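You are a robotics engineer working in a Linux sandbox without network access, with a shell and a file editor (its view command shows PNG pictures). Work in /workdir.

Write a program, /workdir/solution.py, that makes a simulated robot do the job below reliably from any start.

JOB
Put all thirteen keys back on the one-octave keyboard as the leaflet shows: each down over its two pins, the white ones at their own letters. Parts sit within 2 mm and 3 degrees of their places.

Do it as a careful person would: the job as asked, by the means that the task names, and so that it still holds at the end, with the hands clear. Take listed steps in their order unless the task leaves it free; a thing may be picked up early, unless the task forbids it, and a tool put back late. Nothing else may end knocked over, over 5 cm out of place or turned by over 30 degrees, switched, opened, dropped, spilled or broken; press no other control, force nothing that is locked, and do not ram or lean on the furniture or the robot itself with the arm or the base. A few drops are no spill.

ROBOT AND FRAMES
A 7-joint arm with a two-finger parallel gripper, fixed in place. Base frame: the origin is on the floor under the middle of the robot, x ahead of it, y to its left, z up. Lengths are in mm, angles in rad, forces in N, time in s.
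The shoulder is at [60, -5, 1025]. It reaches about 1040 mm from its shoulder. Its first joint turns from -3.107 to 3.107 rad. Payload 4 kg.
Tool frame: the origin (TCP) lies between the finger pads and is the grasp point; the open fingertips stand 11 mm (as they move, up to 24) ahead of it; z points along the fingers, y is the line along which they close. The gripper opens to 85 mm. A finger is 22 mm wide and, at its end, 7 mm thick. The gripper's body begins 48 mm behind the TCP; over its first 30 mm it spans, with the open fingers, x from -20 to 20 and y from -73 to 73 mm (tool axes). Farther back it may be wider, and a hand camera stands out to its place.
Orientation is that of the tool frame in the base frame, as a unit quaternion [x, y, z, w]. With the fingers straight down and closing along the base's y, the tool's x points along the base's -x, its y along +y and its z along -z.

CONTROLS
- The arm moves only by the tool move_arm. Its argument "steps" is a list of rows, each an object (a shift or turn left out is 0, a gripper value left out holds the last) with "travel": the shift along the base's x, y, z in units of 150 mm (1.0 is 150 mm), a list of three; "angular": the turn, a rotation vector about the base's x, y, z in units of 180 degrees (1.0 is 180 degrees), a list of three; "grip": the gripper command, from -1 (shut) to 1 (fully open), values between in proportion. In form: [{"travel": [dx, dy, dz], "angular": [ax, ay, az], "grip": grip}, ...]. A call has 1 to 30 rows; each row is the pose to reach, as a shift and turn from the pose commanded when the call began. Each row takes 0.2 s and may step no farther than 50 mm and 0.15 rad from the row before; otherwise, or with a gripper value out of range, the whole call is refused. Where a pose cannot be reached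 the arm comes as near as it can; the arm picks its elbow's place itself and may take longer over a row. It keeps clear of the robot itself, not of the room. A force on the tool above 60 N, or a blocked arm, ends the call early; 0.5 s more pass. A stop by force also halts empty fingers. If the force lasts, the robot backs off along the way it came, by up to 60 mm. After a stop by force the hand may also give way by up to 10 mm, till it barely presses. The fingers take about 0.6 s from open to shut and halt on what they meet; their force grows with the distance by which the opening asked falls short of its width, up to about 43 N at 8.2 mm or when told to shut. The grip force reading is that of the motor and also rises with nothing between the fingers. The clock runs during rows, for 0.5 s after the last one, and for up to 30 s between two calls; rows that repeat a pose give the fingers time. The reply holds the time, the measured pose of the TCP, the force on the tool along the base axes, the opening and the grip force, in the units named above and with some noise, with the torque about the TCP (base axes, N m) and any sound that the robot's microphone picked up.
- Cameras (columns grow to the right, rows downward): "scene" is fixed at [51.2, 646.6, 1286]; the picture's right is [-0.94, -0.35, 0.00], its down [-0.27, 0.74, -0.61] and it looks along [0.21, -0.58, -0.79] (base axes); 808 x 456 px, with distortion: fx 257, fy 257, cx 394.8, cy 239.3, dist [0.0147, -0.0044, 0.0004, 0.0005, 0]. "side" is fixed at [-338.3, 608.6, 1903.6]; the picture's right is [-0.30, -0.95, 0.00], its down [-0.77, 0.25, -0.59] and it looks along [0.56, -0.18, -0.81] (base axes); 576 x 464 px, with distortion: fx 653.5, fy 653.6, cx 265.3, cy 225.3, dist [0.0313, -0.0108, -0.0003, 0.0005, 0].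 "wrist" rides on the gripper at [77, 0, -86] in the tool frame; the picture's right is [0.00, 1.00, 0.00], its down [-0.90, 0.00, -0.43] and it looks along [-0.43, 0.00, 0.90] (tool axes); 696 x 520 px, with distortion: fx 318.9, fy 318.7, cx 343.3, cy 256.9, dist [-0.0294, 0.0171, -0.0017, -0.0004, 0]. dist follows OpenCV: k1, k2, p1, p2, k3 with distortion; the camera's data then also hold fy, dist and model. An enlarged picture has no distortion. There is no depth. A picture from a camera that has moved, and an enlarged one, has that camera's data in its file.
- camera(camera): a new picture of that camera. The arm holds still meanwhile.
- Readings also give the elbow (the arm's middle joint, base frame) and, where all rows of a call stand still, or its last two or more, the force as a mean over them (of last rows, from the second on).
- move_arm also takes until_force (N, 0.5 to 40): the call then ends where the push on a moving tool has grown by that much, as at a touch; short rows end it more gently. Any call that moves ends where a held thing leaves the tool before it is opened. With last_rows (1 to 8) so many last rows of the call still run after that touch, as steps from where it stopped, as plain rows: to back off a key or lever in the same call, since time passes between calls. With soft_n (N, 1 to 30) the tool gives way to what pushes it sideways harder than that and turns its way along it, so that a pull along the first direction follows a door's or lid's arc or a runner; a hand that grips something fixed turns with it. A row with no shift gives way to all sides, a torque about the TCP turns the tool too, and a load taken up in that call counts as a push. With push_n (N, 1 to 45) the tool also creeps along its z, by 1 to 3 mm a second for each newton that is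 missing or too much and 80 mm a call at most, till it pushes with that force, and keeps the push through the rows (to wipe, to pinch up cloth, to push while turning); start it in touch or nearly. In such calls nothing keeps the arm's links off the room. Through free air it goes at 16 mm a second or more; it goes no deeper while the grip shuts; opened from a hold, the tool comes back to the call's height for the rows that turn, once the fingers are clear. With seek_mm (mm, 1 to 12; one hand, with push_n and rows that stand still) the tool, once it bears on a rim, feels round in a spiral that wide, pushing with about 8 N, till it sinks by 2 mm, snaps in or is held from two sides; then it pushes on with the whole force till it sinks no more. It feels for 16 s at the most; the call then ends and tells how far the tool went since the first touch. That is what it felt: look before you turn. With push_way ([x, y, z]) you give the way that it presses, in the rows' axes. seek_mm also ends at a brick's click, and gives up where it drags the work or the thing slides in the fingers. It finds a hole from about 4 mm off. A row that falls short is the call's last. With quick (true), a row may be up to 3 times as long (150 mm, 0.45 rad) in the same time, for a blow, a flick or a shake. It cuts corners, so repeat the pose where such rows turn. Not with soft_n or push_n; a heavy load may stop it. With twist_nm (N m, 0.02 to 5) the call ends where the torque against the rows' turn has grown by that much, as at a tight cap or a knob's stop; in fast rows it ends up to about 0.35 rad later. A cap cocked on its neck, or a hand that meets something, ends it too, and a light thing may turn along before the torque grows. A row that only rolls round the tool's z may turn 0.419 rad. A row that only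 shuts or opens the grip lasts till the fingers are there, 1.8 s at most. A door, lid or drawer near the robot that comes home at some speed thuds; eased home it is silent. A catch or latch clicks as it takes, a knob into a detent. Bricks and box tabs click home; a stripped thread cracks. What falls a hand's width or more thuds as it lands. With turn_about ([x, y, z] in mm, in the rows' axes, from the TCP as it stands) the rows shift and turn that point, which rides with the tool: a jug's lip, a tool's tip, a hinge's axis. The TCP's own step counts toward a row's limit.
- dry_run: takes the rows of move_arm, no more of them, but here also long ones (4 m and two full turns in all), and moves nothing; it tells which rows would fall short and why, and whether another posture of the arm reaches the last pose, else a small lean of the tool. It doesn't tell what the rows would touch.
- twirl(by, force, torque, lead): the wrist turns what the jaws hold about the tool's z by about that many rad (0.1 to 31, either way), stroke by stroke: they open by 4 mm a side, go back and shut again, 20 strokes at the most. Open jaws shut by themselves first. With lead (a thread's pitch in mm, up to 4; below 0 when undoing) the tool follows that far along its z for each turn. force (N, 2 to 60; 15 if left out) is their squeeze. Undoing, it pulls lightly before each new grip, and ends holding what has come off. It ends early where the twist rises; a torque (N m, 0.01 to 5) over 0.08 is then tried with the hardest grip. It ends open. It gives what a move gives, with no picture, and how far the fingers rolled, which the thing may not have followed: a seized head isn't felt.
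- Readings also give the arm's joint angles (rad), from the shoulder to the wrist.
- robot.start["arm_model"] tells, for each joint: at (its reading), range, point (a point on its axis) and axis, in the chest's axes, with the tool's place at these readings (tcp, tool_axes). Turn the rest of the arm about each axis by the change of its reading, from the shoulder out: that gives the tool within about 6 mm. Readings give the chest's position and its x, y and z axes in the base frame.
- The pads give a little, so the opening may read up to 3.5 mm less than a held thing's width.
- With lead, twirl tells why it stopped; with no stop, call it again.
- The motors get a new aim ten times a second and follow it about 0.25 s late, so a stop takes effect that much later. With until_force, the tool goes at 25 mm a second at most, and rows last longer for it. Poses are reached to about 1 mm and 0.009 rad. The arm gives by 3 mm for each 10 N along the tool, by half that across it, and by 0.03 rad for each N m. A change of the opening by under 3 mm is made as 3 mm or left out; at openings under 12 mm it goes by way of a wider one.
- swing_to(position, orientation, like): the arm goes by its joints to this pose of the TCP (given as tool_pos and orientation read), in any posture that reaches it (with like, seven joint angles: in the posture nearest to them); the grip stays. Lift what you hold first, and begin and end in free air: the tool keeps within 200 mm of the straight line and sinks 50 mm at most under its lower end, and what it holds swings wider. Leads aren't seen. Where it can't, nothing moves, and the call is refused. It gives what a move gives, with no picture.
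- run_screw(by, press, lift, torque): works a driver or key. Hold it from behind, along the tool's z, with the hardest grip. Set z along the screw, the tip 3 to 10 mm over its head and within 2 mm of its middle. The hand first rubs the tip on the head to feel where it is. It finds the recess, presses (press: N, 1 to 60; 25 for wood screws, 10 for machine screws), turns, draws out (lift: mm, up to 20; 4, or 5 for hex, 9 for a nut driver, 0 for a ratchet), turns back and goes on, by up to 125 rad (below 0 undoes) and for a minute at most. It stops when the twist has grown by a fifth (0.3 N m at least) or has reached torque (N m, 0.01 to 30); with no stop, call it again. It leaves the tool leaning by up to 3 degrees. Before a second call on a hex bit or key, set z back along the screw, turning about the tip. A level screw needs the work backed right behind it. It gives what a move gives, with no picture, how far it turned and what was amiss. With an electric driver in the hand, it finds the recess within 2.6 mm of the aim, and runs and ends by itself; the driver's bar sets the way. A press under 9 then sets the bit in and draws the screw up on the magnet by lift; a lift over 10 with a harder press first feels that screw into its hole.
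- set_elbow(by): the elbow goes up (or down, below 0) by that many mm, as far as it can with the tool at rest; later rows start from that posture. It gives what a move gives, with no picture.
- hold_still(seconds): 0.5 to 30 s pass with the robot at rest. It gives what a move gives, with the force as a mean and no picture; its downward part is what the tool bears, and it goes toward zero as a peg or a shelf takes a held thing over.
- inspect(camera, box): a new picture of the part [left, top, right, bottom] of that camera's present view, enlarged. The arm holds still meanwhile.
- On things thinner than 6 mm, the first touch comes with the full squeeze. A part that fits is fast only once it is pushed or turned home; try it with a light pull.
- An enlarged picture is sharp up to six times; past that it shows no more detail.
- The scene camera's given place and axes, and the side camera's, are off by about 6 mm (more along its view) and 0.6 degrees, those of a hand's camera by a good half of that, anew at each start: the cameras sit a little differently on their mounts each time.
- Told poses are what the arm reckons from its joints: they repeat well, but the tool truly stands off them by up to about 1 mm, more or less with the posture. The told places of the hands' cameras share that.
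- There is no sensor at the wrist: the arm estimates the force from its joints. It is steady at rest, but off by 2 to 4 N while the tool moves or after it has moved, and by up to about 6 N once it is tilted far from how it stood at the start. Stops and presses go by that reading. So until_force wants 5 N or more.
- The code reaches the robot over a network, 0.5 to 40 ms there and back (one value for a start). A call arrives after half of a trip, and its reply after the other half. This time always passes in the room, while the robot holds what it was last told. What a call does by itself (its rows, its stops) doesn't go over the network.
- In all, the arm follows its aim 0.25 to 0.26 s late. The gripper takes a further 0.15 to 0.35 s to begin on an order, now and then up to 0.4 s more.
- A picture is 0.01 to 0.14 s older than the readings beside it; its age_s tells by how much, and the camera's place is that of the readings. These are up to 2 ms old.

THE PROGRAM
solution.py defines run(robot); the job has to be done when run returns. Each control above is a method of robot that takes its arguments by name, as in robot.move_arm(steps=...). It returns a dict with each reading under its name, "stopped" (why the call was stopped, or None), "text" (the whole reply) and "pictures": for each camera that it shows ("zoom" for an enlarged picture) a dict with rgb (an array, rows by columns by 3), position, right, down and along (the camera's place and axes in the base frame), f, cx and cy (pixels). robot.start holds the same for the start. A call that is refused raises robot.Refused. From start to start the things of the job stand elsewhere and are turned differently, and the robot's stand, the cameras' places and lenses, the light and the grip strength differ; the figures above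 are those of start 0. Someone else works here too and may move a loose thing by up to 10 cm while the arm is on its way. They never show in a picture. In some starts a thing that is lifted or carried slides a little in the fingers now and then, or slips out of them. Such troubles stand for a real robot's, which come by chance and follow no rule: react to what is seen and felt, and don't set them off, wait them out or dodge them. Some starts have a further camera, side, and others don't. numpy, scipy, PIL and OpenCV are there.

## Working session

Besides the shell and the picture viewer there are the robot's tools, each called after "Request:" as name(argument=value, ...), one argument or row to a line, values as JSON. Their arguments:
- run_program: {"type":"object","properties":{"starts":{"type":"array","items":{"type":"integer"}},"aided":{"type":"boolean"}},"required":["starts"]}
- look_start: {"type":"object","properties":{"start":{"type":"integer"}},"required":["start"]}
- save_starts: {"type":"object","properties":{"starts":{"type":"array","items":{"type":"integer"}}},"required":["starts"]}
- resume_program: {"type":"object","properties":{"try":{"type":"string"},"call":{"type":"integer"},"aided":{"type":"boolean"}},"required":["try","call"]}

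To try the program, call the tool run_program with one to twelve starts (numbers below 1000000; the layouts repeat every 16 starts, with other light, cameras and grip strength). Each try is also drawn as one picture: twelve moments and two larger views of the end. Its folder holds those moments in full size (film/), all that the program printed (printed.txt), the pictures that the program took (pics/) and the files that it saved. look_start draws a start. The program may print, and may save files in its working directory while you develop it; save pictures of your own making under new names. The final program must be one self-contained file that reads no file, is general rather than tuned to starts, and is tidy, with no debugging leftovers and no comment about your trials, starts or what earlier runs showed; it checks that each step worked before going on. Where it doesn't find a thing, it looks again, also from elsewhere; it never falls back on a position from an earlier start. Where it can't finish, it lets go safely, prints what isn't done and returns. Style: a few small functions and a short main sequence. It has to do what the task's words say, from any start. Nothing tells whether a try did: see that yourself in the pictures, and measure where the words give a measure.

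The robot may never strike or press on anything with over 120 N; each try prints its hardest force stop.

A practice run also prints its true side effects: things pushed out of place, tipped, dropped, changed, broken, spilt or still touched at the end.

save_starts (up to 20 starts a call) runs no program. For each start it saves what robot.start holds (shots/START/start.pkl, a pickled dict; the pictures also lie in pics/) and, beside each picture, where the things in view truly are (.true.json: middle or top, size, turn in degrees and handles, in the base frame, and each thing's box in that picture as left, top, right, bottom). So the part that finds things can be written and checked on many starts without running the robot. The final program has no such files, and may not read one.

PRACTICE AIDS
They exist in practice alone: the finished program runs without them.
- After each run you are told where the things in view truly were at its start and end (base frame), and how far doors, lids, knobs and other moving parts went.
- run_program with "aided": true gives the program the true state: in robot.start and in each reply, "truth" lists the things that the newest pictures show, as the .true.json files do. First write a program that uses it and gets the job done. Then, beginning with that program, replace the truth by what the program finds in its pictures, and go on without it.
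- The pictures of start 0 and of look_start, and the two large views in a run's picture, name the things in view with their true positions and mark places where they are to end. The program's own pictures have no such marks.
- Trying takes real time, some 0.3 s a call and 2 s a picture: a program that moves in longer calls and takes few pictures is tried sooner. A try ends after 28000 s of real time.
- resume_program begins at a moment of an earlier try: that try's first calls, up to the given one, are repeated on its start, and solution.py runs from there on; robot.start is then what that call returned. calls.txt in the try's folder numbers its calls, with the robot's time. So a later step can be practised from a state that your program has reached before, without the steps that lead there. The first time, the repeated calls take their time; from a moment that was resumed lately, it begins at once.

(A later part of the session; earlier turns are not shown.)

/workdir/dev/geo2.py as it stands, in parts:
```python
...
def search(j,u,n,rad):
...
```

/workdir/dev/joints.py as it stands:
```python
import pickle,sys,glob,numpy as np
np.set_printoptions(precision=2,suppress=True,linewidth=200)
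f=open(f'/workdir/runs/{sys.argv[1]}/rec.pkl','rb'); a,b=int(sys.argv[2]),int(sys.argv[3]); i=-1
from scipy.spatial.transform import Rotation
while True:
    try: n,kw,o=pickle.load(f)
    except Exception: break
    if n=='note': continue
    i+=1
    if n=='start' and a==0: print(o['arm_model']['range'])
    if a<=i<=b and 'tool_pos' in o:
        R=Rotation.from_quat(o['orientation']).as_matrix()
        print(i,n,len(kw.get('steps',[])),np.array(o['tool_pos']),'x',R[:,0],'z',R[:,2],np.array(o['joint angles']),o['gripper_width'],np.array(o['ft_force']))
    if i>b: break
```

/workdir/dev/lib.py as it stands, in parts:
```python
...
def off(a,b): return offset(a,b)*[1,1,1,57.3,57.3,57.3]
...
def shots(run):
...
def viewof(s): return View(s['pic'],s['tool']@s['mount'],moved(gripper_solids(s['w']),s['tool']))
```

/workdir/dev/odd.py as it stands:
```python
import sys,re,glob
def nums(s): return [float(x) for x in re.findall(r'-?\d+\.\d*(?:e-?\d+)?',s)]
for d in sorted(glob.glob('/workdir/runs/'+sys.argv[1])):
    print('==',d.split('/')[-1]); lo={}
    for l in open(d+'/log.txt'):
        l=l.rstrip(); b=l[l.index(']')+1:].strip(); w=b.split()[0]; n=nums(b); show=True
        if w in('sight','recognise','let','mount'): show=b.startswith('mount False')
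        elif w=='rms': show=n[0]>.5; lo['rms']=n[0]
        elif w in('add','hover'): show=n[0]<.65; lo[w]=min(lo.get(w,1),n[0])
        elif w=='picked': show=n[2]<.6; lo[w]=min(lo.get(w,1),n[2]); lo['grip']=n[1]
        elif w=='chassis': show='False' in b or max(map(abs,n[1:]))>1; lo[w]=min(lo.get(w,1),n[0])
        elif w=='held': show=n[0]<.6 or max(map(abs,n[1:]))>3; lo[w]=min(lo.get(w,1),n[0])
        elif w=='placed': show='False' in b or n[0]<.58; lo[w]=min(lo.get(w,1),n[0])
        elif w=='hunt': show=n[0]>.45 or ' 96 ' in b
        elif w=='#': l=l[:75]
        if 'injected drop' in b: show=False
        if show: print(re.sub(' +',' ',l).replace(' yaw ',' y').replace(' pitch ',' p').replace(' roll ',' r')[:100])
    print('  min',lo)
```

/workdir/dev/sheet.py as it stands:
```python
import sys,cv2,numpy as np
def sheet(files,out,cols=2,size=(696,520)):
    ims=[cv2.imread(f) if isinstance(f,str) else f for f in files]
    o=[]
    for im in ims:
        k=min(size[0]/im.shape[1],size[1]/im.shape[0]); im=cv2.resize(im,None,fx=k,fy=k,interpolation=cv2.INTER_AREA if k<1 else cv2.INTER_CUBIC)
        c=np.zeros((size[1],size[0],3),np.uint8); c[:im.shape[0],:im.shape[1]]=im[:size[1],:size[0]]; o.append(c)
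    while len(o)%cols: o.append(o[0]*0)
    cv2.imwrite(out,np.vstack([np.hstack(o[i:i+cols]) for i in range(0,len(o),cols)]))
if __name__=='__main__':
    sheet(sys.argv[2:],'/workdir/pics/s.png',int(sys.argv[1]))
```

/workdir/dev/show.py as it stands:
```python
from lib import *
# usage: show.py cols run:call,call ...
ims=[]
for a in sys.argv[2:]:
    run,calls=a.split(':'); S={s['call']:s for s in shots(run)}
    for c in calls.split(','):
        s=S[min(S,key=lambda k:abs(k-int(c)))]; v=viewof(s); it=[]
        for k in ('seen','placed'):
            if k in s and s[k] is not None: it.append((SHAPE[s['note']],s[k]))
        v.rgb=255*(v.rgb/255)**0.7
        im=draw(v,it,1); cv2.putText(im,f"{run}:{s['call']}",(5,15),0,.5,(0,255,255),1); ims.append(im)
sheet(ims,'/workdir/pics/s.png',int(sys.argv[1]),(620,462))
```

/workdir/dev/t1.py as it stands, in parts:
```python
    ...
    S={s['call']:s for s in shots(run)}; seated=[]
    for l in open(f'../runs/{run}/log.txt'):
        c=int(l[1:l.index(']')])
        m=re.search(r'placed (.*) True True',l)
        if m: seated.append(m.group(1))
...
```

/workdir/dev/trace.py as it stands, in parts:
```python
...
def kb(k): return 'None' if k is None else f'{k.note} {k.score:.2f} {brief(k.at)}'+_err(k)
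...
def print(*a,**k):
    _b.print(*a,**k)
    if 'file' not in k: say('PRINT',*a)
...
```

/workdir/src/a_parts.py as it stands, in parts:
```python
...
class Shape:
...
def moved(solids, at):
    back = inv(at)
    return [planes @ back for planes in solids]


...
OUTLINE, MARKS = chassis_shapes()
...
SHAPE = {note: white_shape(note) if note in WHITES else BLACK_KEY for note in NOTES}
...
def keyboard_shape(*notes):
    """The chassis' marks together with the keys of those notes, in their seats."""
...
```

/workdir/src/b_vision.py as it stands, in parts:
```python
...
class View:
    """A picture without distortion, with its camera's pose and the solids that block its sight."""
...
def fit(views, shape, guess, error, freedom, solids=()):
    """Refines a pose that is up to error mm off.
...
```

Request:
run_program(
  starts=[1015,2001,3002,4003],
)

```text
start 1015: the program ran to its end; ended at 1165 s after 822 calls; force stops 0; side effects: none; picture: runs/014_start1015/film.png
truly, at the start (base frame, mm): keyboard chassis middle [469.0, 472.0, 764.0], turned -131.0 degrees; white key middle [557.0, 273.0, 755.0], turned -45.0 degrees; white key middle [245.0, 585.0, 755.0], turned -45.0 degrees; white key middle [636.0, 144.0, 754.0], turned -57.0 degrees; white key middle [171.0, 659.0, 755.0], turned -45.0 degrees; white key middle [281.0, 549.0, 755.0], turned -45.0 degrees; white key middle [594.0, 236.0, 755.0], turned -45.0 degrees; white key middle [208.0, 622.0, 755.0], turned -45.0 degrees; white key middle [520.0, 310.0, 755.0], turned -45.0 degrees; black key middle [301.0, 740.0, 761.0], turned -45.0 degrees; black key middle [344.0, 697.0, 761.0], turned -45.0 degrees; black key middle [386.0, 655.0, 761.0], turned -45.0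 degrees; black key middle [637.0, 404.0, 761.0], turned -45.0 degrees; black key middle [683.0, 358.0, 761.0], turned -45.0 degrees; work mat middle [447.0, 475.0, 743.0], turned -45.0 degrees
truly, at the end (base frame, mm): keyboard chassis middle [471.0, 472.0, 764.0], turned -131.0 degrees; white key middle [512.0, 546.0, 775.0], turned -131.0 degrees; white key middle [497.0, 528.0, 775.0], turned -131.0 degrees; white key middle [481.0, 510.0, 775.0], turned -131.0 degrees; white key middle [465.0, 493.0, 775.0], turned -131.0 degrees; white key middle [450.0, 475.0, 775.0], turned -131.0 degrees; white key middle [435.0, 458.0, 775.0], turned -131.0 degrees; white key middle [419.0, 440.0, 775.0], turned -131.0 degrees; white key middle [244.0, 586.0, 816.0], turned -107.0 degrees; black key middle [444.0, 430.0, 781.0], turned -131.0 degrees; black key middle [461.0, 449.0, 781.0], turned -132.0 degrees; black key middle [506.0, 500.0, 781.0], turned -131.0 degrees; black key middle [525.0, 522.0, 781.0], turned -132.0 degrees; black key middle [479.0, 469.0, 781.0], turned -132.0 degrees; work mat middle [447.0, 475.0, 743.0], turned -45.0 degrees; leaflet middle [657.0, 720.0, 873.0], turned -47.0 degrees
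high C: the arm was held up on its way
high C: the fingers did not close on it as planned
high C: no key for it is to be seen
high C: it is no longer where it was seen
high C: no key for it is to be seen
Not done: high C

start 2001: the program ran to its end; ended at 1212 s after 843 calls; force stops 0; side effects: none; picture: runs/014_start2001/film.png
truly, at the start (base frame, mm): keyboard chassis middle [475.0, 470.0, 764.0], turned 56.0 degrees; white key middle [557.0, 273.0, 755.0], turned -45.0 degrees; white key middle [245.0, 585.0, 755.0], turned -45.0 degrees; white key middle [631.0, 199.0, 755.0], turned -45.0 degrees; white key middle [171.0, 659.0, 755.0], turned -45.0 degrees; white key middle [281.0, 549.0, 755.0], turned -45.0 degrees; white key middle [594.0, 236.0, 755.0], turned -45.0 degrees; white key middle [208.0, 622.0, 755.0], turned -45.0 degrees; white key middle [520.0, 310.0, 755.0], turned -45.0 degrees; black key middle [301.0, 740.0, 761.0], turned -45.0 degrees; black key middle [344.0, 697.0, 761.0], turned -45.0 degrees; black key middle [386.0, 655.0, 761.0], turned -45.0 degrees; black key middle [637.0, 404.0, 761.0], turned -45.0 degrees; black key middle [683.0, 358.0, 761.0], turned -45.0 degrees; work mat middle [447.0, 475.0, 743.0], turned -45.0 degrees
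truly, at the end (base frame, mm): keyboard chassis middle [475.0, 470.0, 764.0], turned 56.0 degrees; white key middle [443.0, 392.0, 775.0], turned 55.0 degrees; white key middle [457.0, 412.0, 775.0], turned 56.0 degrees; white key middle [470.0, 431.0, 775.0], turned 56.0 degrees; white key middle [483.0, 450.0, 775.0], turned 56.0 degrees; white key middle [496.0, 470.0, 775.0], turned 55.0 degrees; white key middle [510.0, 489.0, 775.0], turned 56.0 degrees; white key middle [523.0, 509.0, 775.0], turned 56.0 degrees; white key middle [634.0, 195.0, 816.0], turned 19.0 degrees; black key middle [497.0, 516.0, 781.0], turned 56.0 degrees; black key middle [481.0, 495.0, 781.0], turned 56.0 degrees; black key middle [443.0, 438.0, 781.0], turned 56.0 degrees; black key middle [427.0, 414.0, 781.0], turned 56.0 degrees; black key middle [466.0, 472.0, 781.0], turned 55.0 degrees; work mat middle [447.0, 475.0, 743.0], turned -45.0 degrees; leaflet middle [643.0, 737.0, 873.0], turned -40.0 degrees
G: it is no longer where it was seen
high C: the fingers met something on the way down
high C: the fingers did not close on it as planned
high C: no key for it is to be seen
high C: the fingers did not close on it as planned
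high C: it is no longer where it was seen
high C: the fingers did not close on it as planned
high C: no key for it is to be seen
Not done: high C

start 3002: the program ran to its end; ended at 1128 s after 828 calls; force stops 0; side effects: none; picture: runs/014_start3002/film.png
truly, at the start (base frame, mm): keyboard chassis middle [530.0, 417.0, 764.0], turned -45.0 degrees; white key middle [628.0, 202.0, 755.0], turned -45.0 degrees; white key middle [315.0, 515.0, 755.0], turned -45.0 degrees; white key middle [739.0, 107.0, 755.0], turned -162.0 degrees; white key middle [242.0, 588.0, 755.0], turned -45.0 degrees; white key middle [352.0, 478.0, 755.0], turned -45.0 degrees; white key middle [665.0, 165.0, 755.0], turned -45.0 degrees; white key middle [279.0, 552.0, 755.0], turned -45.0 degrees; white key middle [591.0, 239.0, 755.0], turned -45.0 degrees; black key middle [372.0, 669.0, 761.0], turned -45.0 degrees; black key middle [414.0, 626.0, 761.0], turned -45.0 degrees; black key middle [457.0, 584.0, 761.0], turned -45.0 degrees; black key middle [708.0, 333.0, 761.0], turned -45.0 degrees; black key middle [754.0, 287.0, 761.0], turned -45.0 degrees
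truly, at the end (base frame, mm): keyboard chassis middle [530.0, 417.0, 764.0], turned -45.0 degrees; white key middle [459.0, 463.0, 775.0], turned -45.0 degrees; white key middle [476.0, 447.0, 775.0], turned -45.0 degrees; white key middle [493.0, 429.0, 775.0], turned -45.0 degrees; white key middle [509.0, 413.0, 775.0], turned -45.0 degrees; white key middle [525.0, 396.0, 775.0], turned -45.0 degrees; white key middle [542.0, 380.0, 775.0], turned -45.0 degrees; white key middle [559.0, 364.0, 775.0], turned -45.0 degrees; white key middle [624.0, 205.0, 816.0], turned 20.0 degrees; black key middle [571.0, 387.0, 781.0], turned -45.0 degrees; black key middle [533.0, 425.0, 781.0], turned -45.0 degrees; black key middle [484.0, 474.0, 781.0], turned -45.0 degrees; black key middle [504.0, 455.0, 781.0], turned -45.0 degrees; black key middle [552.0, 406.0, 781.0], turned -45.0 degrees; work mat middle [517.0, 405.0, 743.0], turned -45.0 degrees; leaflet middle [731.0, 643.0, 873.0], turned -45.0 degrees
high C: the fingers met something on the way down
high C: the fingers met something on the way down
high C: the fingers did not close on it as planned
high C: no key for it is to be seen
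high C: no key for it is to be seen
Not done: high C

start 4003: the program ran to its end; ended at 1659 s after 752 calls; force stops 0; side effects: none; picture: runs/014_start4003/film.png
truly, at the start (base frame, mm): keyboard chassis middle [404.0, 386.0, 764.0], turned -46.0 degrees; white key middle [499.0, 170.0, 755.0], turned -46.0 degrees; white key middle [190.0, 486.0, 755.0], turned -46.0 degrees; white key middle [572.0, 95.0, 755.0], turned -46.0 degrees; white key middle [118.0, 708.0, 749.0], turned 107.0 degrees; white key middle [227.0, 448.0, 755.0], turned -46.0 degrees; white key middle [536.0, 132.0, 755.0], turned -46.0 degrees; white key middle [154.0, 523.0, 755.0], turned -46.0 degrees; white key middle [463.0, 207.0, 755.0], turned -46.0 degrees; black key middle [249.0, 639.0, 761.0], turned -46.0 degrees; black key middle [291.0, 596.0, 761.0], turned -46.0 degrees; black key middle [332.0, 553.0, 761.0], turned -46.0 degrees; black key middle [581.0, 299.0, 761.0], turned -46.0 degrees; black key middle [626.0, 253.0, 761.0], turned -46.0 degrees; work mat middle [391.0, 373.0, 743.0], turned -46.0 degrees
truly, at the end (base frame, mm): keyboard chassis middle [404.0, 386.0, 764.0], turned -46.0 degrees; white key middle [333.0, 432.0, 775.0], turned -46.0 degrees; white key middle [350.0, 415.0, 775.0], turned -46.0 degrees; white key middle [367.0, 398.0, 775.0], turned -46.0 degrees; white key middle [383.0, 381.0, 775.0], turned -46.0 degrees; white key middle [399.0, 365.0, 775.0], turned -46.0 degrees; white key middle [415.0, 348.0, 775.0], turned -46.0 degrees; white key middle [432.0, 332.0, 775.0], turned -46.0 degrees; white key middle [449.0, 315.0, 775.0], turned -46.0 degrees; black key middle [445.0, 355.0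, 781.0], turned -46.0 degrees; black key middle [407.0, 393.0, 781.0], turned -46.0 degrees; black key middle [359.0, 443.0, 781.0], turned -46.0 degrees; black key middle [378.0, 424.0, 781.0], turned -46.0 degrees; black key middle [427.0, 375.0, 781.0], turned -46.0 degrees; work mat middle [391.0, 373.0, 743.0], turned -46.0 degrees; leaflet middle [616.0, 607.0, 873.0], turned -48.0 degrees
high C: the arm was held up on its way
high C: the arm was held up on its way
high C: the arm was held up on its way
high C: the arm was held up on its way
high C: the arm was held up on its way
high C: the arm was held up on its way
high C: the arm was held up on its way
high C: the arm was held up on its way
high C: the arm was held up on its way
high C: the arm was held up on its way
high C: the arm was held up on its way
high C: the arm was held up on its way
high C: the arm was held up on its way
high C: the arm was held up on its way
high C: the arm was held up on its way
high C: the arm was held up on its way
All thirteen keys are in their seats.
```

```bash
cd /workdir; python3 dev/odd.py '014*'
```

```text
== 014_start1015
[31] hunt 12 C# 0.48 [685.6 359. 755.8] y-45.7 p-0.3 r0.1 1.9s
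[59] hunt 12 F# 0.51 [384.2 652.2 764. ] y-45.9 p-0.8 r0.2 1.8s
[61] hunt 12 F# 0.46 [301.1 741. 748.1] y134.3 p-0.6 r179.0 1.6s
[76] chassis True 0.89 [-0.45 -1.28 0. 0. 0. -0.02]
[84] chassis True 0.85 [ 0.5 2.13 0. 0. 0. -0.04]
[97] chassis True 0.9 [ 0.11 -1.86 0. 0. 0. 0.05]
[105] chassis True 0.8 [0.18 1.85 0. 0. 0. 0. ]
[108] SEARCH KEYBOARD
[142] chassis True 0.88 [-0.18 -1.06 0. 0. 0. 0.05]
[150] chassis True 0.81 [-0.2 1.26 0. 0. 0. -0.1 ]
[171] chassis True 0.83 [0.35 1.12 0. 0. 0. 0.02]
[205] chassis True 0.87 [-0.31 1.58 0. 0. 0. -0.1 ]
[213] chassis True 0.79 [ 0.6 -1.35 0. 0. 0. 0.04]
[223] picked 12.4 36.5 0.49 [-0.11 0.23 -0.24 0.11 -0.02 -0.66]
[226] chassis True 0.84 [-0.34 1.54 0. 0. 0. -0.06]
[234] chassis True 0.76 [ 0.16 -1.3 0. 0. 0. 0.03]
[255] SETDOWN high C 0.00 [244.1 584.8 755. ] y134.1 p-0.0 r-179.9 [ 1.13 0.92 -0.31 1.19 0.28 1.08 
[267] picked 22.8 36.9 0.47 [ 0.02 1.03 -6.54 1.1 -0.02 0.25]
[271] held high C True 0.73 [-0.15 1.57 -6.02 10.03 -0.01 0.09]
[276] SETDOWN high C 0.00 [244. 585.3 757.3] y134.0 p-0.6 r-179.7 [ 1.09 1.07 -0.38 0.88 0.25 1.38 2
[294] SETDOWN high C 0.00 [244.7 585.5 816.7] y30.4 p89.6 r-137.5 [ 1.05 1.18 0.64 0.81 -1.22 1.83 -
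[309] UNWIND [ 0.65 1.36 -0.21 0.54 -1.13 1.97 -0.4 ] [ 0.77 0.25 -0.11 1.33 0.03 1.56 2.26]
[314] UNWIND [ 0.67 1.6 -0.14 0.38 -1.06 1.91 -0.24] [ 0.79 0.25 -0.08 1.33 0.02 1.56 2.27]
[314] PRINT high C: the arm was held up on its way
[352] PRINT high C: the fingers did not close on it as planned
[355] SEARCH KEYBOARD
[361] hunt 96 high C 0.23 [424.9 533.2 795.6] y138.8 p0.2 r-157.5 18.5s
[438] hunt 12 high C 0.49 [687.6 556.1 751.5] y-137.9 p-0.3 r-81.4 2.4s
[446] PRINT high C: no key for it is to be seen
[455] hover C# 0.64 [637.7 404.6 763.7] y-46.2 p3.6 r0.7
[463] chassis True 0.86 [-1.7 0.76 0. 0. 0. -0.67]
[464] held C# True 0.66 [-0.09 -1.58 -3.07 -3.84 -0.12 -0.41]
[471] chassis True 0.85 [0.16 1.88 0. 0. 0. 0.03]
[472] placed C# True True 0.56 [ 0.14 -0.45 -0.32 -0.54 -0.29 -0.11]
[484] chassis True 0.91 [-0.61 -1.08 0. 0. 0. -0.07]
[492] chassis True 0.88 [0.23 1.01 0. 0. 0. 0.03]
[505] chassis True 0.93 [-0.48 -1.01 0. 0. 0. 0.04]
[523] picked 11.6 36.1 0.59 [-0.2 -0.21 -0.55 -0.73 -0.12 -0.37]
[535] chassis True 0.89 [ 0.53 -1.26 0. 0. 0. 0.08]
[550] chassis True 1.0 [-0.54 1.54 0. 0. 0. 0.05]
[558] chassis True 0.9 [ 0.26 -1.54 0. 0. 0. -0.06]
[563] chassis True 0.99 [0.06 1.51 0. 0. 0. 0.1 ]
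[584] chassis True 0.96 [-0.07 -1.57 0. 0. 0. -0.09]
[598] SEARCH KEYBOARD
[687] PRINT high C: it is no longer where it was seen
[690] SEARCH KEYBOARD
[782] hunt 12 high C 0.51 [687.4 565.4 749.2] y-137.9 p-0.1 r-167.2 2.4s
[782] PRINT high C: no key for it is to be seen
[787] chassis True 0.98 [-0.38 1.55 0. 0. 0. 0.03]
[808] chassis True 0.96 [ 0.23 -1.72 0. 0. 0. -0.05]
[822] PRINT Not done: high C
  min {'rms': 0.41, 'add': 0.81, 'hover': 0.64, 'picked': 0.47, 'grip': 36.5, 'chassis': 0.76, 'held': 0.6, 'placed': 0.56}
== 014_start2001
[47] hunt 12 F# 0.83 [301.3 739.3 759.5] y-44.8 p-0.1 r-0.7 0.1s
[103] held E True 0.95 [-0.11 0.97 3.06 0.14 -0.01 -0.06]
[113] SEARCH KEYBOARD
[123] hunt 12 F 0.47 [319.9 506.2 755.2] y-39.6 p-0.1 r179.4 2.8s
[149] PRINT G: it is no longer where it was seen
[216] placed B True False 0.6 [-0.02 -0.3 1.56 0.18 -0.37 0.23]
[219] # move_arm ["stopped in row 23: the force on the tool changed by a
[221] PRESS B True
[245] SETDOWN high C 0.00 [634.3 195.5 816.9] y-46.0 p89.5 r65.3 [0.95 1.14 0.58 0.88 0.24 1.46 1.23
[255] PRINT high C: the fingers met something on the way down
[287] hunt 12 high C 0.68 [655.7 555.2 760. ] y43.9 p-0.8 r84.2 2.5s
[295] PRINT high C: the fingers did not close on it as planned
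[298] SEARCH KEYBOARD
[304] hunt 96 high C 0.20 [509.8 326.4 770.1] y-18.3 p19.3 r155.4 15.2s
[329] hunt 12 high C 0.49 [433.5 26. 755.6] y-135.0 p-0.1 r99.0 2.4s
[360] hunt 12 high C 0.47 [492.2 737.6 762.3] y-133.2 p0.2 r-177.8 2.4s
[362] hunt 12 high C 0.47 [628.5 606.8 768.4] y47.0 p0.5 r177.6 2.5s
[392] hunt 12 high C 0.48 [669.8 567.5 766.8] y46.7 p-0.5 r73.4 2.4s
[396] hunt 12 high C 0.47 [595.2 639.8 757.3] y-133.2 p0.2 r97.9 2.5s
[398] PRINT high C: no key for it is to be seen
[412] held C# True 0.57 [0.34 0.16 0.43 0.21 0.15 0.22]
[436] held F# True 0.82 [-0.16 1.18 1.96 3.77 -0.12 -0.18]
[508] # move_arm ["stopped in row 7: the force on the tool changed by as
[559] SEARCH KEYBOARD
[564] hunt 96 high C -1.14 [528. 415.6 797.5] y147.8 p-2.9 r157.9 25.0s
[594] PRINT high C: the fingers did not close on it as planned
[597] SEARCH KEYBOARD
[613] hunt 12 high C 0.57 [673. 592.4 753.7] y48.7 p-0.8 r-175.4 3.0s
[613] add high C 0.57 [673. 592.4 753.7] y48.7 p-0.8 r-175.4
[616] PRINT high C: it is no longer where it was seen
[619] SEARCH KEYBOARD
[624] hunt 96 high C -0.04 [419.4 386.4 807.2] y9.3 p41.0 r-30.7 21.5s
[632] hunt 12 high C 0.53 [680.7 577.9 781.5] y48.6 p-0.8 r-111.1 2.8s
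[704] hover high C 0.64 [677.6 580.3 763.4] y49.0 p-0.1 r83.2
[708] PRINT high C: the fingers did not close on it as planned
[711] SEARCH KEYBOARD
[717] hunt 96 high C -0.15 [423. 371.3 791.2] y-15.3 p41.4 r-15.2 19.7s
[747] hunt 12 high C 0.50 [433.1 26.7 757.4] y-134.9 p0.1 r101.2 2.4s
[781] hunt 12 high C 0.48 [644.6 627.5 749.7] y50.0 p0.9 r70.5 2.3s
[803] PRINT high C: no key for it is to be seen
[843] PRINT Not done: high C
  min {'rms': 0.26, 'add': 0.57, 'hover': 0.64, 'picked': 0.69, 'grip': 40.7, 'chassis': 0.8, 'held': 0.57, 'placed': 0.6}
== 014_start3002
[209] held high C True 0.82 [-0.07 10.11 0.45 -0.69 -0.02 0.09]
[214] SETDOWN high C 0.00 [735.2 105.5 755.2] y17.8 p-0.0 r-179.9 [-0.03 1.21 -0.76 0.68 0.72 1.42 1
[239] SETDOWN high C 0.00 [734.8 105.2 755.2] y18.2 p-0.1 r179.9 [-0.02 1.2 -0.77 0.7 0.72 1.41 1.44
[262] SETDOWN high C 0.00 [734.6 104.7 754.5] y17.8 p-0.1 r179.8 [-0.03 1.2 -0.76 0.7 0.71 1.41 1.45
[284] SETDOWN high C 0.00 [624.3 205.1 816.4] y53.3 p89.8 r-33.1 [ 0.64 1.12 -0.37 0.89 1. 1.69 0.88
[306] SETDOWN high C 0.00 [735.2 104.4 755.9] y18.0 p-0.3 r-0.0 [ 0.59 1.29 0.09 0.65 0.68 1.46 -1.9
[327] SETDOWN high C 0.00 [734.1 104.9 754.9] y18.0 p0.2 r-179.9 [-0.03 1.21 -0.8 0.7 0.74 1.43 1.44
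[349] SETDOWN high C 0.00 [624.1 205.5 816.5] y83.4 p89.8 r-63.0 [ 0.62 1.12 -0.42 0.91 1.04 1.69 0.
[359] PRINT high C: the fingers met something on the way down
[395] hunt 12 high C 0.46 [759.5 474. 754.1] y43.0 p-1.1 r87.1 2.3s
[411] hover high C 0.54 [764.3 479.7 758.2] y43.6 p0.3 r121.5
[413] # move_arm ['out of reach, approached as far as the arm can: row 3
[413] PRINT high C: the fingers met something on the way down
[428] hunt 12 high C 0.55 [685.4 556.4 752.7] y43.3 p-0.2 r-176.1 2.6s
[452] PRINT high C: the fingers did not close on it as planned
[470] hunt 12 high C 0.53 [689.9 559. 758.8] y-134.5 p-1.6 r-89.9 2.3s
[497] hunt 12 high C 0.55 [713.2 531.9 773.8] y44.0 p-3.6 r-179.6 2.3s
[532] hunt 12 high C 0.52 [753.8 480.6 786.8] y45.0 p0.0 r-117.2 2.4s
[538] hunt 12 high C 0.51 [767.2 482. 757.2] y-135.0 p0.2 r-89.9 2.3s
[548] PRINT high C: no key for it is to be seen
[553] hover G# 0.63 [456.8 583.9 761.2] y-45.0 p-0.2 r0.6
[579] picked 11.5 23.9 0.57 [ 0.41 -0.26 -0.27 -0.08 0.13 0.38]
[585] # move_arm ["stopped in row 7: the force on the tool changed by as
[589] held C# True 0.53 [ 0.18 -0.06 -0.09 0.02 0.09 0.3 ]
[591] # move_arm ["stopped in row 8: the force on the tool changed by as
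[706] SEARCH KEYBOARD
[711] hunt 96 high C -0.28 [607.6 463.5 818.6] y-135.3 p2.6 r-117.3 23.1s
[725] hunt 12 high C 0.46 [712.3 528.6 767.9] y44.8 p-0.5 r83.2 2.9s
[737] hunt 12 high C 0.53 [720.1 528.2 766.1] y-137.7 p9.8 r179.5 2.8s
[775] hunt 12 high C 0.50 [766.7 482.1 757.8] y44.9 p-0.4 r89.8 2.5s
[788] PRINT high C: no key for it is to be seen
[828] PRINT Not done: high C
  min {'rms': 0.26, 'add': 0.81, 'hover': 0.54, 'picked': 0.57, 'grip': 23.3, 'chassis': 0.79, 'held': 0.53, 'placed': 0.6}
== 014_start4003
[64] chassis True 0.86 [-0.26 1.02 0. 0. 0. -0.03]
[88] SEARCH KEYBOARD
[222] # move_arm ['out of reach, approached as far as the arm can: row 6
[223] # move_arm ['out of reach, approached as far as the arm can: row 1
[226] UNWIND [ 0.11 0.52 -0.05 2.53 -2.45 0.56 3.05] [ 1.31 0.32 -0.08 1.16 0.02 1.66 1.76]
[227] # move_arm ['out of reach, approached as far as the arm can: row 1
[230] UNWIND [-0.55 0.69 -1.51 2.53 1.86 0.65 -1.13] [ 1.29 0.32 -0.11 1.16 0.03 1.66 1.74]
[230] PRINT high C: the arm was held up on its way
[233] SEARCH KEYBOARD
[238] hunt 96 high C 0.22 [461.4 300.9 824.1] y-45.8 p0.2 r67.7 13.0s
[242] # move_arm ['out of reach, approached as far as the arm can: row 4
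[243] # move_arm ['out of reach, approached as far as the arm can: row 1
[246] UNWIND [-0.14 0.38 -0.39 2.52 -2.58 0.34 3.06] [ 1.3 0.32 -0.09 1.16 0.02 1.66 1.75]
[247] # move_arm ['out of reach, approached as far as the arm can: row 1
[250] UNWIND [-0.55 0.65 -1.51 2.53 1.84 0.63 -1.1 ] [ 1.31 0.32 -0.1 1.16 0.03 1.66 1.75]
[250] PRINT high C: the arm was held up on its way
[253] SEARCH KEYBOARD
[258] hunt 96 high C -0.18 [420.2 211.4 767.2] y134.3 p-0.2 r-69.2 14.2s
[262] # move_arm ['out of reach, approached as far as the arm can: row 4
[263] # move_arm ['out of reach, approached as far as the arm can: row 1
[266] UNWIND [-0.16 0.39 -0.4 2.53 -2.57 0.35 3.07] [ 1.31 0.32 -0.09 1.16 0.03 1.66 1.75]
[267] # move_arm ['out of reach, approached as far as the arm can: row 1
[270] UNWIND [-0.55 0.64 -1.51 2.53 1.84 0.62 -1.1 ] [ 1.31 0.32 -0.09 1.16 0.03 1.66 1.75]
[270] PRINT high C: the arm was held up on its way
[273] SEARCH KEYBOARD
[278] hunt 96 high C 0.02 [354.3 353.7 840.5] y45.4 p-1.5 r-135.3 18.2s
[282] # move_arm ['out of reach, approached as far as the arm can: row 4
[283] # move_arm ['out of reach, approached as far as the arm can: row 1
[286] UNWIND [-0.15 0.38 -0.41 2.53 -2.58 0.34 3.06] [ 1.31 0.32 -0.1 1.16 0.03 1.67 1.75]
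[287] # move_arm ['out of reach, approached as far as the arm can: row 1
[290] UNWIND [-0.54 0.63 -1.51 2.53 1.84 0.62 -1.1 ] [ 1.3 0.32 -0.1 1.16 0.03 1.66 1.75]
[290] PRINT high C: the arm was held up on its way
[293] SEARCH KEYBOARD
[298] hunt 96 high C -0.12 [342.8 353.5 844.1] y41.4 p2.8 r163.0 18.5s
[302] # move_arm ['out of reach, approached as far as the arm can: row 4
[303] # move_arm ['out of reach, approached as far as the arm can: row 1
[306] UNWIND [-0.15 0.38 -0.39 2.53 -2.57 0.34 3.06] [ 1.29 0.32 -0.12 1.16 0.04 1.66 1.74]
[307] # move_arm ['out of reach, approached as far as the arm can: row 1
[310] UNWIND [-0.55 0.65 -1.51 2.53 1.84 0.63 -1.1 ] [ 1.31 0.32 -0.09 1.16 0.03 1.66 1.75]
[310] PRINT high C: the arm was held up on its way
[313] SEARCH KEYBOARD
[318] hunt 96 high C -0.05 [416.4 278. 796.3] y-57.6 p27.6 r-100.1 17.5s
[322] # move_arm ['out of reach, approached as far as the arm can: row 4
[323] # move_arm ['out of reach, approached as far as the arm can: row 1
[326] UNWIND [-0.12 0.38 -0.38 2.53 -2.59 0.35 3.06] [ 1.31 0.32 -0.09 1.16 0.03 1.66 1.75]
[327] # move_arm ['out of reach, approached as far as the arm can: row 1
[330] UNWIND [-0.54 0.64 -1.51 2.53 1.84 0.63 -1.11] [ 1.31 0.32 -0.09 1.16 0.03 1.66 1.75]
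[330] PRINT high C: the arm was held up on its way
[333] SEARCH KEYBOARD
[339] # move_arm ['out of reach, approached as far as the arm can: row 4
[340] # move_arm ['out of reach, approached as far as the arm can: row 1
[343] UNWIND [-0.13 0.38 -0.38 2.53 -2.58 0.35 3.06] [ 1.29 0.32 -0.11 1.16 0.04 1.66 1.75]
[344] # move_arm ['out of reach, approached as far as the arm can: row 1
[347] UNWIND [-0.53 0.64 -1.51 2.53 1.84 0.63 -1.1 ] [ 1.3 0.32 -0.11 1.17 0.03 1.66 1.75]
[347] PRINT high C: the arm was held up on its way
[350] SEARCH KEYBOARD
[355] hunt 96 high C -0.90 [405.5 298.2 795.1] y115.3 p1.8 r104.9 16.4s
[359] # move_arm ['out of reach, approached as far as the arm can: row 4
[360] # move_arm ['out of reach, approached as far as the arm can: row 1
[363] UNWIND [-0.14 0.37 -0.39 2.53 -2.57 0.34 3.05] [ 1.3 0.32 -0.11 1.16 0.03 1.66 1.74]
[364] # move_arm ['out of reach, approached as far as the arm can: row 1
[367] UNWIND [-0.54 0.64 -1.51 2.53 1.82 0.63 -1.08] [ 1.3 0.32 -0.1 1.16 0.03 1.66 1.75]
[367] PRINT high C: the arm was held up on its way
[370] SEARCH KEYBOARD
[375] hunt 96 high C 0.04 [341.9 330.2 812.6] y44.3 p-0.2 r-108.5 19.0s
[379] # move_arm ['out of reach, approached as far as the arm can: row 4
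[380] # move_arm ['out of reach, approached as far as the arm can: row 1
[383] UNWIND [-0.15 0.38 -0.4 2.53 -2.57 0.35 3.06] [ 1.3 0.32 -0.1 1.16 0.03 1.66 1.75]
[384] # move_arm ['out of reach, approached as far as the arm can: row 1
[387] UNWIND [-0.54 0.63 -1.5 2.53 1.85 0.62 -1.11] [ 1.3 0.32 -0.1 1.16 0.03 1.67 1.75]
[387] PRINT high C: the arm was held up on its way
[390] SEARCH KEYBOARD
[395] hunt 96 high C -0.33 [534.5 329.5 794.4] y41.2 p3.3 r-86.2 17.2s
[399] # move_arm ['out of reach, approached as far as the arm can: row 4
[400] # move_arm ['out of reach, approached as far as the arm can: row 1
[403] UNWIND [-0.13 0.38 -0.39 2.52 -2.57 0.34 3.05] [ 1.29 0.32 -0.12 1.16 0.03 1.66 1.75]
[404] # move_arm ['out of reach, approached as far as the arm can: row 1
[407] UNWIND [-0.54 0.65 -1.51 2.53 1.84 0.65 -1.11] [ 1.29 0.32 -0.11 1.16 0.03 1.66 1.75]
[407] PRINT high C: the arm was held up on its way
[410] SEARCH KEYBOARD
[415] hunt 96 high C -1.12 [459.7 396.8 800. ] y44.5 p-6.3 r90.0 20.8s
[419] # move_arm ['out of reach, approached as far as the arm can: row 4
[420] # move_arm ['out of reach, approached as far as the arm can: row 1
[423] UNWIND [-0.14 0.38 -0.39 2.52 -2.58 0.34 3.06] [ 1.31 0.32 -0.09 1.16 0.03 1.66 1.75]
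[424] # move_arm ['out of reach, approached as far as the arm can: row 1
[427] UNWIND [-0.55 0.64 -1.51 2.53 1.84 0.61 -1.09] [ 1.31 0.32 -0.09 1.16 0.02 1.66 1.75]
[427] PRINT high C: the arm was held up on its way
[430] SEARCH KEYBOARD
[435] hunt 96 high C -0.54 [451. 316.6 777.1] y134.0 p0.0 r-68.8 18.1s
[439] # move_arm ['out of reach, approached as far as the arm can: row 4
[440] # move_arm ['out of reach, approached as far as the arm can: row 1
[443] UNWIND [-0.15 0.39 -0.39 2.53 -2.57 0.35 3.06] [ 1.29 0.32 -0.12 1.16 0.03 1.66 1.75]
[444] # move_arm ['out of reach, approached as far as the arm can: row 1
[447] UNWIND [-0.55 0.64 -1.51 2.53 1.83 0.62 -1.1 ] [ 1.31 0.32 -0.09 1.16 0.03 1.67 1.75]
[447] PRINT high C: the arm was held up on its way
[450] SEARCH KEYBOARD
[455] hunt 96 high C -1.16 [456.2 397.7 812.2] y45.6 p-19.5 r-177.1 22.3s
[459] # move_arm ['out of reach, approached as far as the arm can: row 4
[460] # move_arm ['out of reach, approached as far as the arm can: row 1
[463] UNWIND [-0.13 0.38 -0.39 2.53 -2.59 0.34 3.07] [ 1.29 0.32 -0.1 1.16 0.03 1.66 1.75]
[464] # move_arm ['out of reach, approached as far as the arm can: row 1
[467] UNWIND [-0.54 0.64 -1.5 2.53 1.83 0.63 -1.1 ] [ 1.31 0.32 -0.09 1.16 0.03 1.66 1.75]
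[467] PRINT high C: the arm was held up on its way
[470] SEARCH KEYBOARD
[475] hunt 96 high C -0.14 [447.9 244. 769.6] y-45.5 p0.4 r85.0 17.0s
[479] # move_arm ['out of reach, approached as far as the arm can: row 4
[480] # move_arm ['out of reach, approached as far as the arm can: row 1
[483] UNWIND [-0.15 0.38 -0.4 2.52 -2.57 0.34 3.05] [ 1.29 0.32 -0.12 1.16 0.03 1.66 1.74]
[484] # move_arm ['out of reach, approached as far as the arm can: row 1
[487] UNWIND [-0.55 0.65 -1.51 2.53 1.84 0.63 -1.1 ] [ 1.3 0.32 -0.1 1.16 0.04 1.66 1.74]
[487] PRINT high C: the arm was held up on its way
[490] SEARCH KEYBOARD
[495] hunt 96 high C -1.11 [421.1 432.7 800.2] y44.1 p-2.3 r-179.4 23.8s
[499] # move_arm ['out of reach, approached as far as the arm can: row 4
[500] # move_arm ['out of reach, approached as far as the arm can: row 1
[503] UNWIND [-0.14 0.38 -0.39 2.53 -2.58 0.35 3.07] [ 1.3 0.32 -0.1 1.16 0.03 1.66 1.74]
[504] # move_arm ['out of reach, approached as far as the arm can: row 1
[506] UNWIND [-0.53 0.62 -1.49 2.53 -1.3 -0.62 2.02] [-0.56 -0.06 -2.15 1.69 -2.69 -1.04 2.68]
[506] PRINT high C: the arm was held up on its way
[508] # move_arm ["out of reach, approached as far as the arm can: row 2
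[512] UNWIND [-0.54 -0.04 -2.15 1.67 -2.67 -1.07 2.67] [ 1.29 0.32 -0.11 1.16 0.03 1.67 1.75]
[512] SEARCH KEYBOARD
[517] hunt 96 high C -0.39 [383.2 284.1 798.5] y133.9 p0.1 r-98.0 19.5s
[521] # move_arm ['out of reach, approached as far as the arm can: row 4
[522] # move_arm ['out of reach, approached as far as the arm can: row 1
[525] UNWIND [-0.16 0.38 -0.41 2.53 -2.58 0.35 3.07] [ 1.31 0.33 -0.08 1.16 0.02 1.67 1.75]
[526] # move_arm ['out of reach, approached as far as the arm can: row 1
[529] UNWIND [-0.53 0.62 -1.49 2.53 -1.3 -0.62 2.02] [ 1.31 0.32 -0.09 1.16 0.03 1.66 1.75]
[529] PRINT high C: the arm was held up on its way
[581] hover A# 0.63 [291.3 596.8 764.5] y-45.9 p3.5 r-0.2
[624] hover G# 0.62 [247.4 637.6 758.4] y-45.8 p-3.3 r-1.5
[634] held G# True 0.81 [ 0.24 1.66 3.2 3.33 0.06 -0.06]
[681] SEARCH KEYBOARD
[686] hunt 96 high C -0.19 [339.4 450.8 824.8] y133.8 p-0.2 r-151.2 21.0s
[751] PRINT All thirteen keys are in their seats.
  min {'rms': 0.33, 'add': 0.82, 'hover': 0.62, 'picked': 0.71, 'grip': 37.8, 'chassis': 0.75, 'held': 0.81, 'placed': 0.64}
```

```bash
cd /workdir/dev; grep "recognise" ../runs/014_start1015/log.txt | head -24 | cut -c1-90;  python3 show.py 3 014_start1015:31,455,464 014_start4003:581 014_start3002:589 014_start2001:412
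```

```text
[17]   recognise 16 C 0.92 [554.6 276.9 754.7] yaw -45.7 pitch -0.1 roll 0.2
[18]   recognise 14 high C 0.96 [521.3 311.1 754.2] yaw -45.5 pitch -0.5 roll 0.5
[19]   recognise 12 G 0.30 [647.5 565.3 766.4] yaw -139.9 pitch -2.8 roll -2.1
[20]   recognise 12 F 0.49 [410.8  55.  754.2] yaw -135.1 pitch 0.7 roll 1.4
[21]   recognise 12 A 0.93 [595.1 235.5 754.8] yaw -45.7 pitch 0.1 roll 2.1
[22]   recognise 2 C# 0.80 [639.5 405.8 755.7] yaw -46.3 pitch 2.0 roll -0.5
[23]   recognise 2 C# 0.78 [685.6 358.5 755.6] yaw -45.9 pitch 1.9 roll -1.5
[24]   recognise 2 C# -0.31 [579.  464.8 762.5] yaw -40.5 pitch -1.3 roll 0.9
[25]   recognise 2 C# -0.39 [489.7 364.5 761.1] yaw -42.5 pitch 0.3 roll -0.6
[26]   recognise 2 C# 0.28 [445.3 195.1 761.8] yaw 45.4 pitch -2.3 roll 5.6
[27]   recognise 2 C# -0.43 [520.8 398.2 760.2] yaw -42.2 pitch 0.6 roll 4.2
[36]   recognise 10 B 0.21 [702.6  60.7 753.8] yaw -45.5 pitch 0.2 roll -0.9
[37]   recognise 10 G 0.28 [772.3 612.2 747.2] yaw 149.9 pitch -1.7 roll -13.9
[38]   recognise 2 C# 0.88 [636.6 404.8 759.7] yaw -45.4 pitch -1.4 roll 0.4
[39]   recognise 2 D# 0.84 [682.1 357.9 758.7] yaw -45.6 pitch -0.7 roll -1.2
[40]   recognise 2 F# -0.90 [587.7 479.7 760.2] yaw 141.7 pitch 0.0 roll -0.0
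[41]   recognise 2 F# -1.16 [496.2 377.2 760.2] yaw 139.4 pitch 0.0 roll -0.0
[42]   recognise 2 F# 0.29 [789.9 614.5 758. ] yaw -29.3 pitch -0.2 roll 9.9
[43]   recognise 2 F# 0.29 [703.9 587.5 757.3] yaw -141.4 pitch -0.8 roll 2.0
[46]   recognise 10 D 0.98 [244.2 585.1 754.8] yaw -45.7 pitch -0.1 roll -2.2
[47]   recognise 8 B 0.86 [210.6 619.4 754.5] yaw -45.6 pitch -0.0 roll 4.8
[48]   recognise 6 G 0.92 [279.1 549.3 754.8] yaw -45.7 pitch -0.4 roll -0.2
[49]   recognise 4 E -0.03 [212.  439.7 758.8] yaw 45.9 pitch -1.8 roll -19.3
[50]   recognise 4 E 0.20 [259.9 435.3 753.9] yaw 44.3 pitch 0.0 roll 5.2
```

View /workdir/pics/s.png

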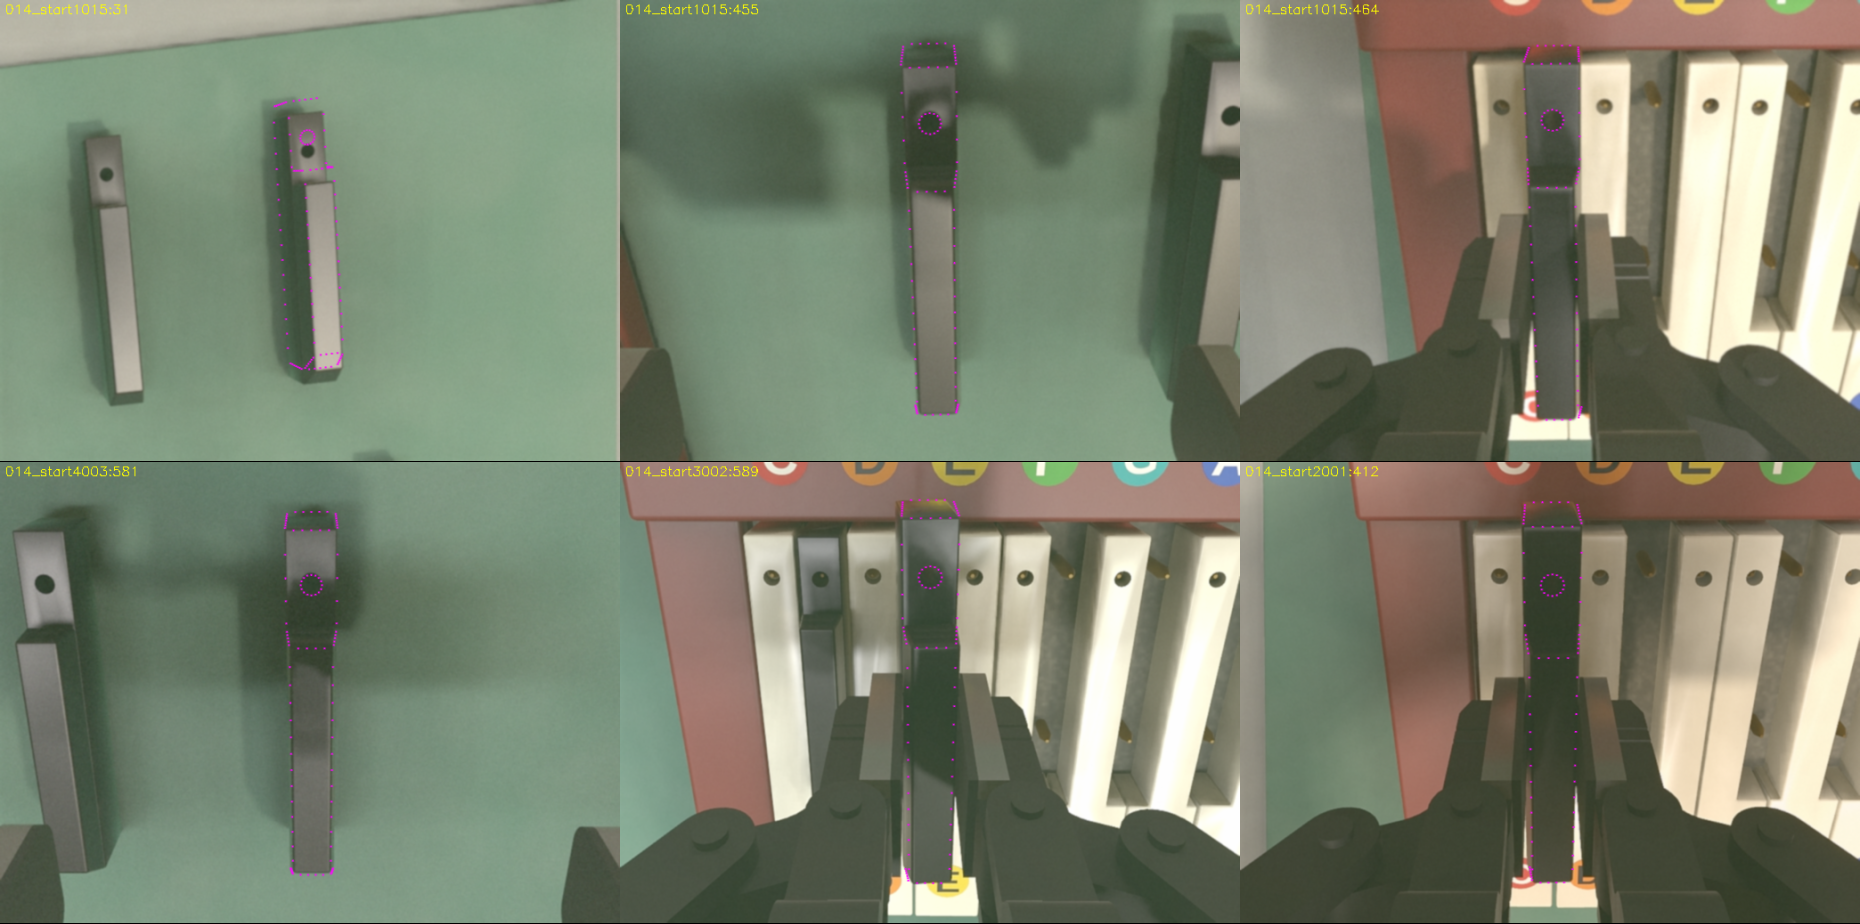

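```bash
cd /workdir/dev; for r in 1015 4003; do head -8 ../runs/014_start$r/log.txt | cut -c1-110; done; cat > t3.py <<'E'
from lib import *
import re
for run in sys.argv[1:]:
    S={s['call']:s for s in shots(run)}; seated=[]; n=0
    for l in open(f'../runs/{run}/log.txt'):
        c=int(l[1:l.index(']')])
        m=re.search(r'placed (.*) True True',l)
        if m: seated.append(m.group(1))
        if '  chassis ' in l and n<8:
            n+=1; s=S[c]; v=viewof(s); kb=keyboard_shape(*seated); nx=S.get(c+1,{})
            hid=moved(SHAPE[nx['note']].solids,nx['seen']) if 'held' in nx else []
            at,sc=fit([v],Shape(MARKS.edges,kb.solids),s['ch'],3,(3,3,3,.1,.1,.02),hid)
            print(c,s['tool'][:3,3],round(sc,2),off(s['ch'],at),off(s['tool']@s['mount'],View(s['pic']).at))
E
python3 t3.py 014_start1015; python3 joints.py 014_start1015 74 84 | cut -c1-170
```

```text
[2] sight 0.7 [465.4 477.4 737.6] yaw -130.5 pitch -0.1 roll 0.1
[4] sight 0.75 [466.7 469.3 737. ] yaw -130.5 pitch 0.5 roll -0.2
[6] sight 0.78 [464.6 475.6 738.6] yaw -130.5 pitch -0.6 roll 0.0
[8] sight 0.78 [466.7 478.2 738.6] yaw -130.2 pitch -0.2 roll 0.8
[10] sight 0.84 [468.1 478.2 738.9] yaw -130.5 pitch -0.2 roll 0.0
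[12] sight 0.9 [473.6 478.3 740.1] yaw -130.5 pitch -0.1 roll 0.7
[12] rms 0.41 [ 0.02  0.08 -0.02] [-0.06 -0.    1.1 ]
[12] mount True [ 77.68   5.01 -91.8 ] [469.1 472.1 745.2] yaw -131.5 pitch 0.0 roll -0.0
[2] sight 0.84 [406.8 385.1 737.7] yaw -45.7 pitch -0.0 roll 0.0
[4] sight 0.9 [407.5 387.9 738.6] yaw -45.6 pitch 0.8 roll 0.2
[6] sight 0.9 [404.9 383.5 738.3] yaw -45.6 pitch 0.1 roll -0.4
[8] sight 0.94 [408.  385.9 737.8] yaw -45.8 pitch 1.0 roll -0.5
[10] sight 0.92 [403.9 384.2 738.1] yaw -45.6 pitch -0.1 roll -0.3
[12] sight 0.91 [403.7 386.  737.8] yaw -45.7 pitch -0.0 roll -0.2
[12] rms 0.33 [ 0.04  0.05 -0.  ] [-0.23 -0.46  0.14]
[12] mount True [ 78.88  -0.71 -92.44] [404.1 385.6 745.8] yaw -45.9 pitch 0.0 roll -0.0
76 [535.1 528.9 838.3] 0.9 [-0.42 -1.32  0.52 -0.17 -0.13 -0.02] [-4.75 -1.73  6.96  0.14  0.13 -1.06]
84 [417.5 430.8 885.1] 0.85 [-0.01  0.84  0.04 -0.08  0.12 -0.05] [-5.18 -1.68  6.99  0.09  0.11 -1.07]
87 [419.4 429.6 884.7] 0.9 [-0.37  0.93  0.11 -0.22  0.22 -0.05] [-5.18 -1.42  6.78  0.08  0.17 -1.05]
97 [518.2 507.8 838.3] 0.9 [-0.11 -0.9   0.69 -0.14 -0.25 -0.  ] [-4.72 -1.79  6.88  0.04  0.   -1.09]
105 [417.5 430.4 885.1] 0.8 [-0.06  0.88  0.26 -0.29  0.14 -0.  ] [-5.14 -1.48  7.    0.07  0.12 -1.04]
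108 [419.2 429.4 884.8] 0.88 [-0.19  0.79  0.15 -0.2   0.1   0.01] [-4.84 -1.64  6.88  0.05  0.08 -1.02]
142 [499.3 486.8 838.5] 0.88 [-0.29 -0.22  0.31 -0.06 -0.16  0.06] [-4.95 -1.59  6.9  -0.04  0.09 -0.98]
150 [419.  430.  884.6] 0.81 [-0.55  1.12 -0.14  0.12  0.14 -0.04] [-4.99 -1.53  6.76  0.03  0.18 -1.04]
74 move_arm 3 [564.8 287.6 833.8] x [0.71 0.7  0.01] z [ 0.  0. -1.] [ 0.83  0.89  0.63  1.31 -0.54  1.11  0.63] 13.6 [-0.6  0.5 -1.2]
75 move_arm 12 [535.1 528.9 838.3] x [ 0.75 -0.67  0.  ] z [ 0.01  0.01 -1.  ] [ 1.01  1.25  0.93  0.49 -0.87  1.56 -1.36] 13.6 [-1.5  0.6 -1.6]
78 move_arm 7 [524.2 539.1 817.9] x [ 0.75 -0.66  0.  ] z [ 0.01  0.   -1.  ] [ 1.03  1.29  0.92  0.47 -0.87  1.55 -1.38] 13.6 [-0.9  0.8 -0.7]
79 move_arm 12 [524.1 538.7 797.2] x [ 0.75 -0.66 -0.  ] z [-0.  0. -1.] [ 1.03  1.31  0.9   0.48 -0.87  1.52 -1.37] 13.6 [-0.2  1.2 -0.4]
80 move_arm 3 [524.1 538.7 797.2] x [ 0.75 -0.66 -0.  ] z [-0.  0. -1.] [ 1.03  1.31  0.9   0.48 -0.87  1.52 -1.37] 20.4 [-0.6  1.1 -1. ]
81 move_arm 6 [523.8 538.6 842.4] x [ 0.75 -0.66  0.  ] z [ 0.01  0.01 -1.  ] [ 1.03  1.25  0.9   0.48 -0.84  1.56 -1.38] 20.4 [-0.2  1.2 -2.8]
82 move_arm 3 [523.8 538.4 841.9] x [ 0.75 -0.66  0.  ] z [ 0.01  0.01 -1.  ] [ 1.03  1.25  0.9   0.48 -0.84  1.56 -1.38] 84.8 [ 0.   1.2 -2.7]
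83 move_arm 6 [417.5 430.8 885.1] x [ 0.75 -0.67 -0.  ] z [-0. -0. -1.] [ 1.37  0.91  1.02  1.34 -0.76  1.31 -1.07] 84.8 [-0.9  0.4 -0.5]
```

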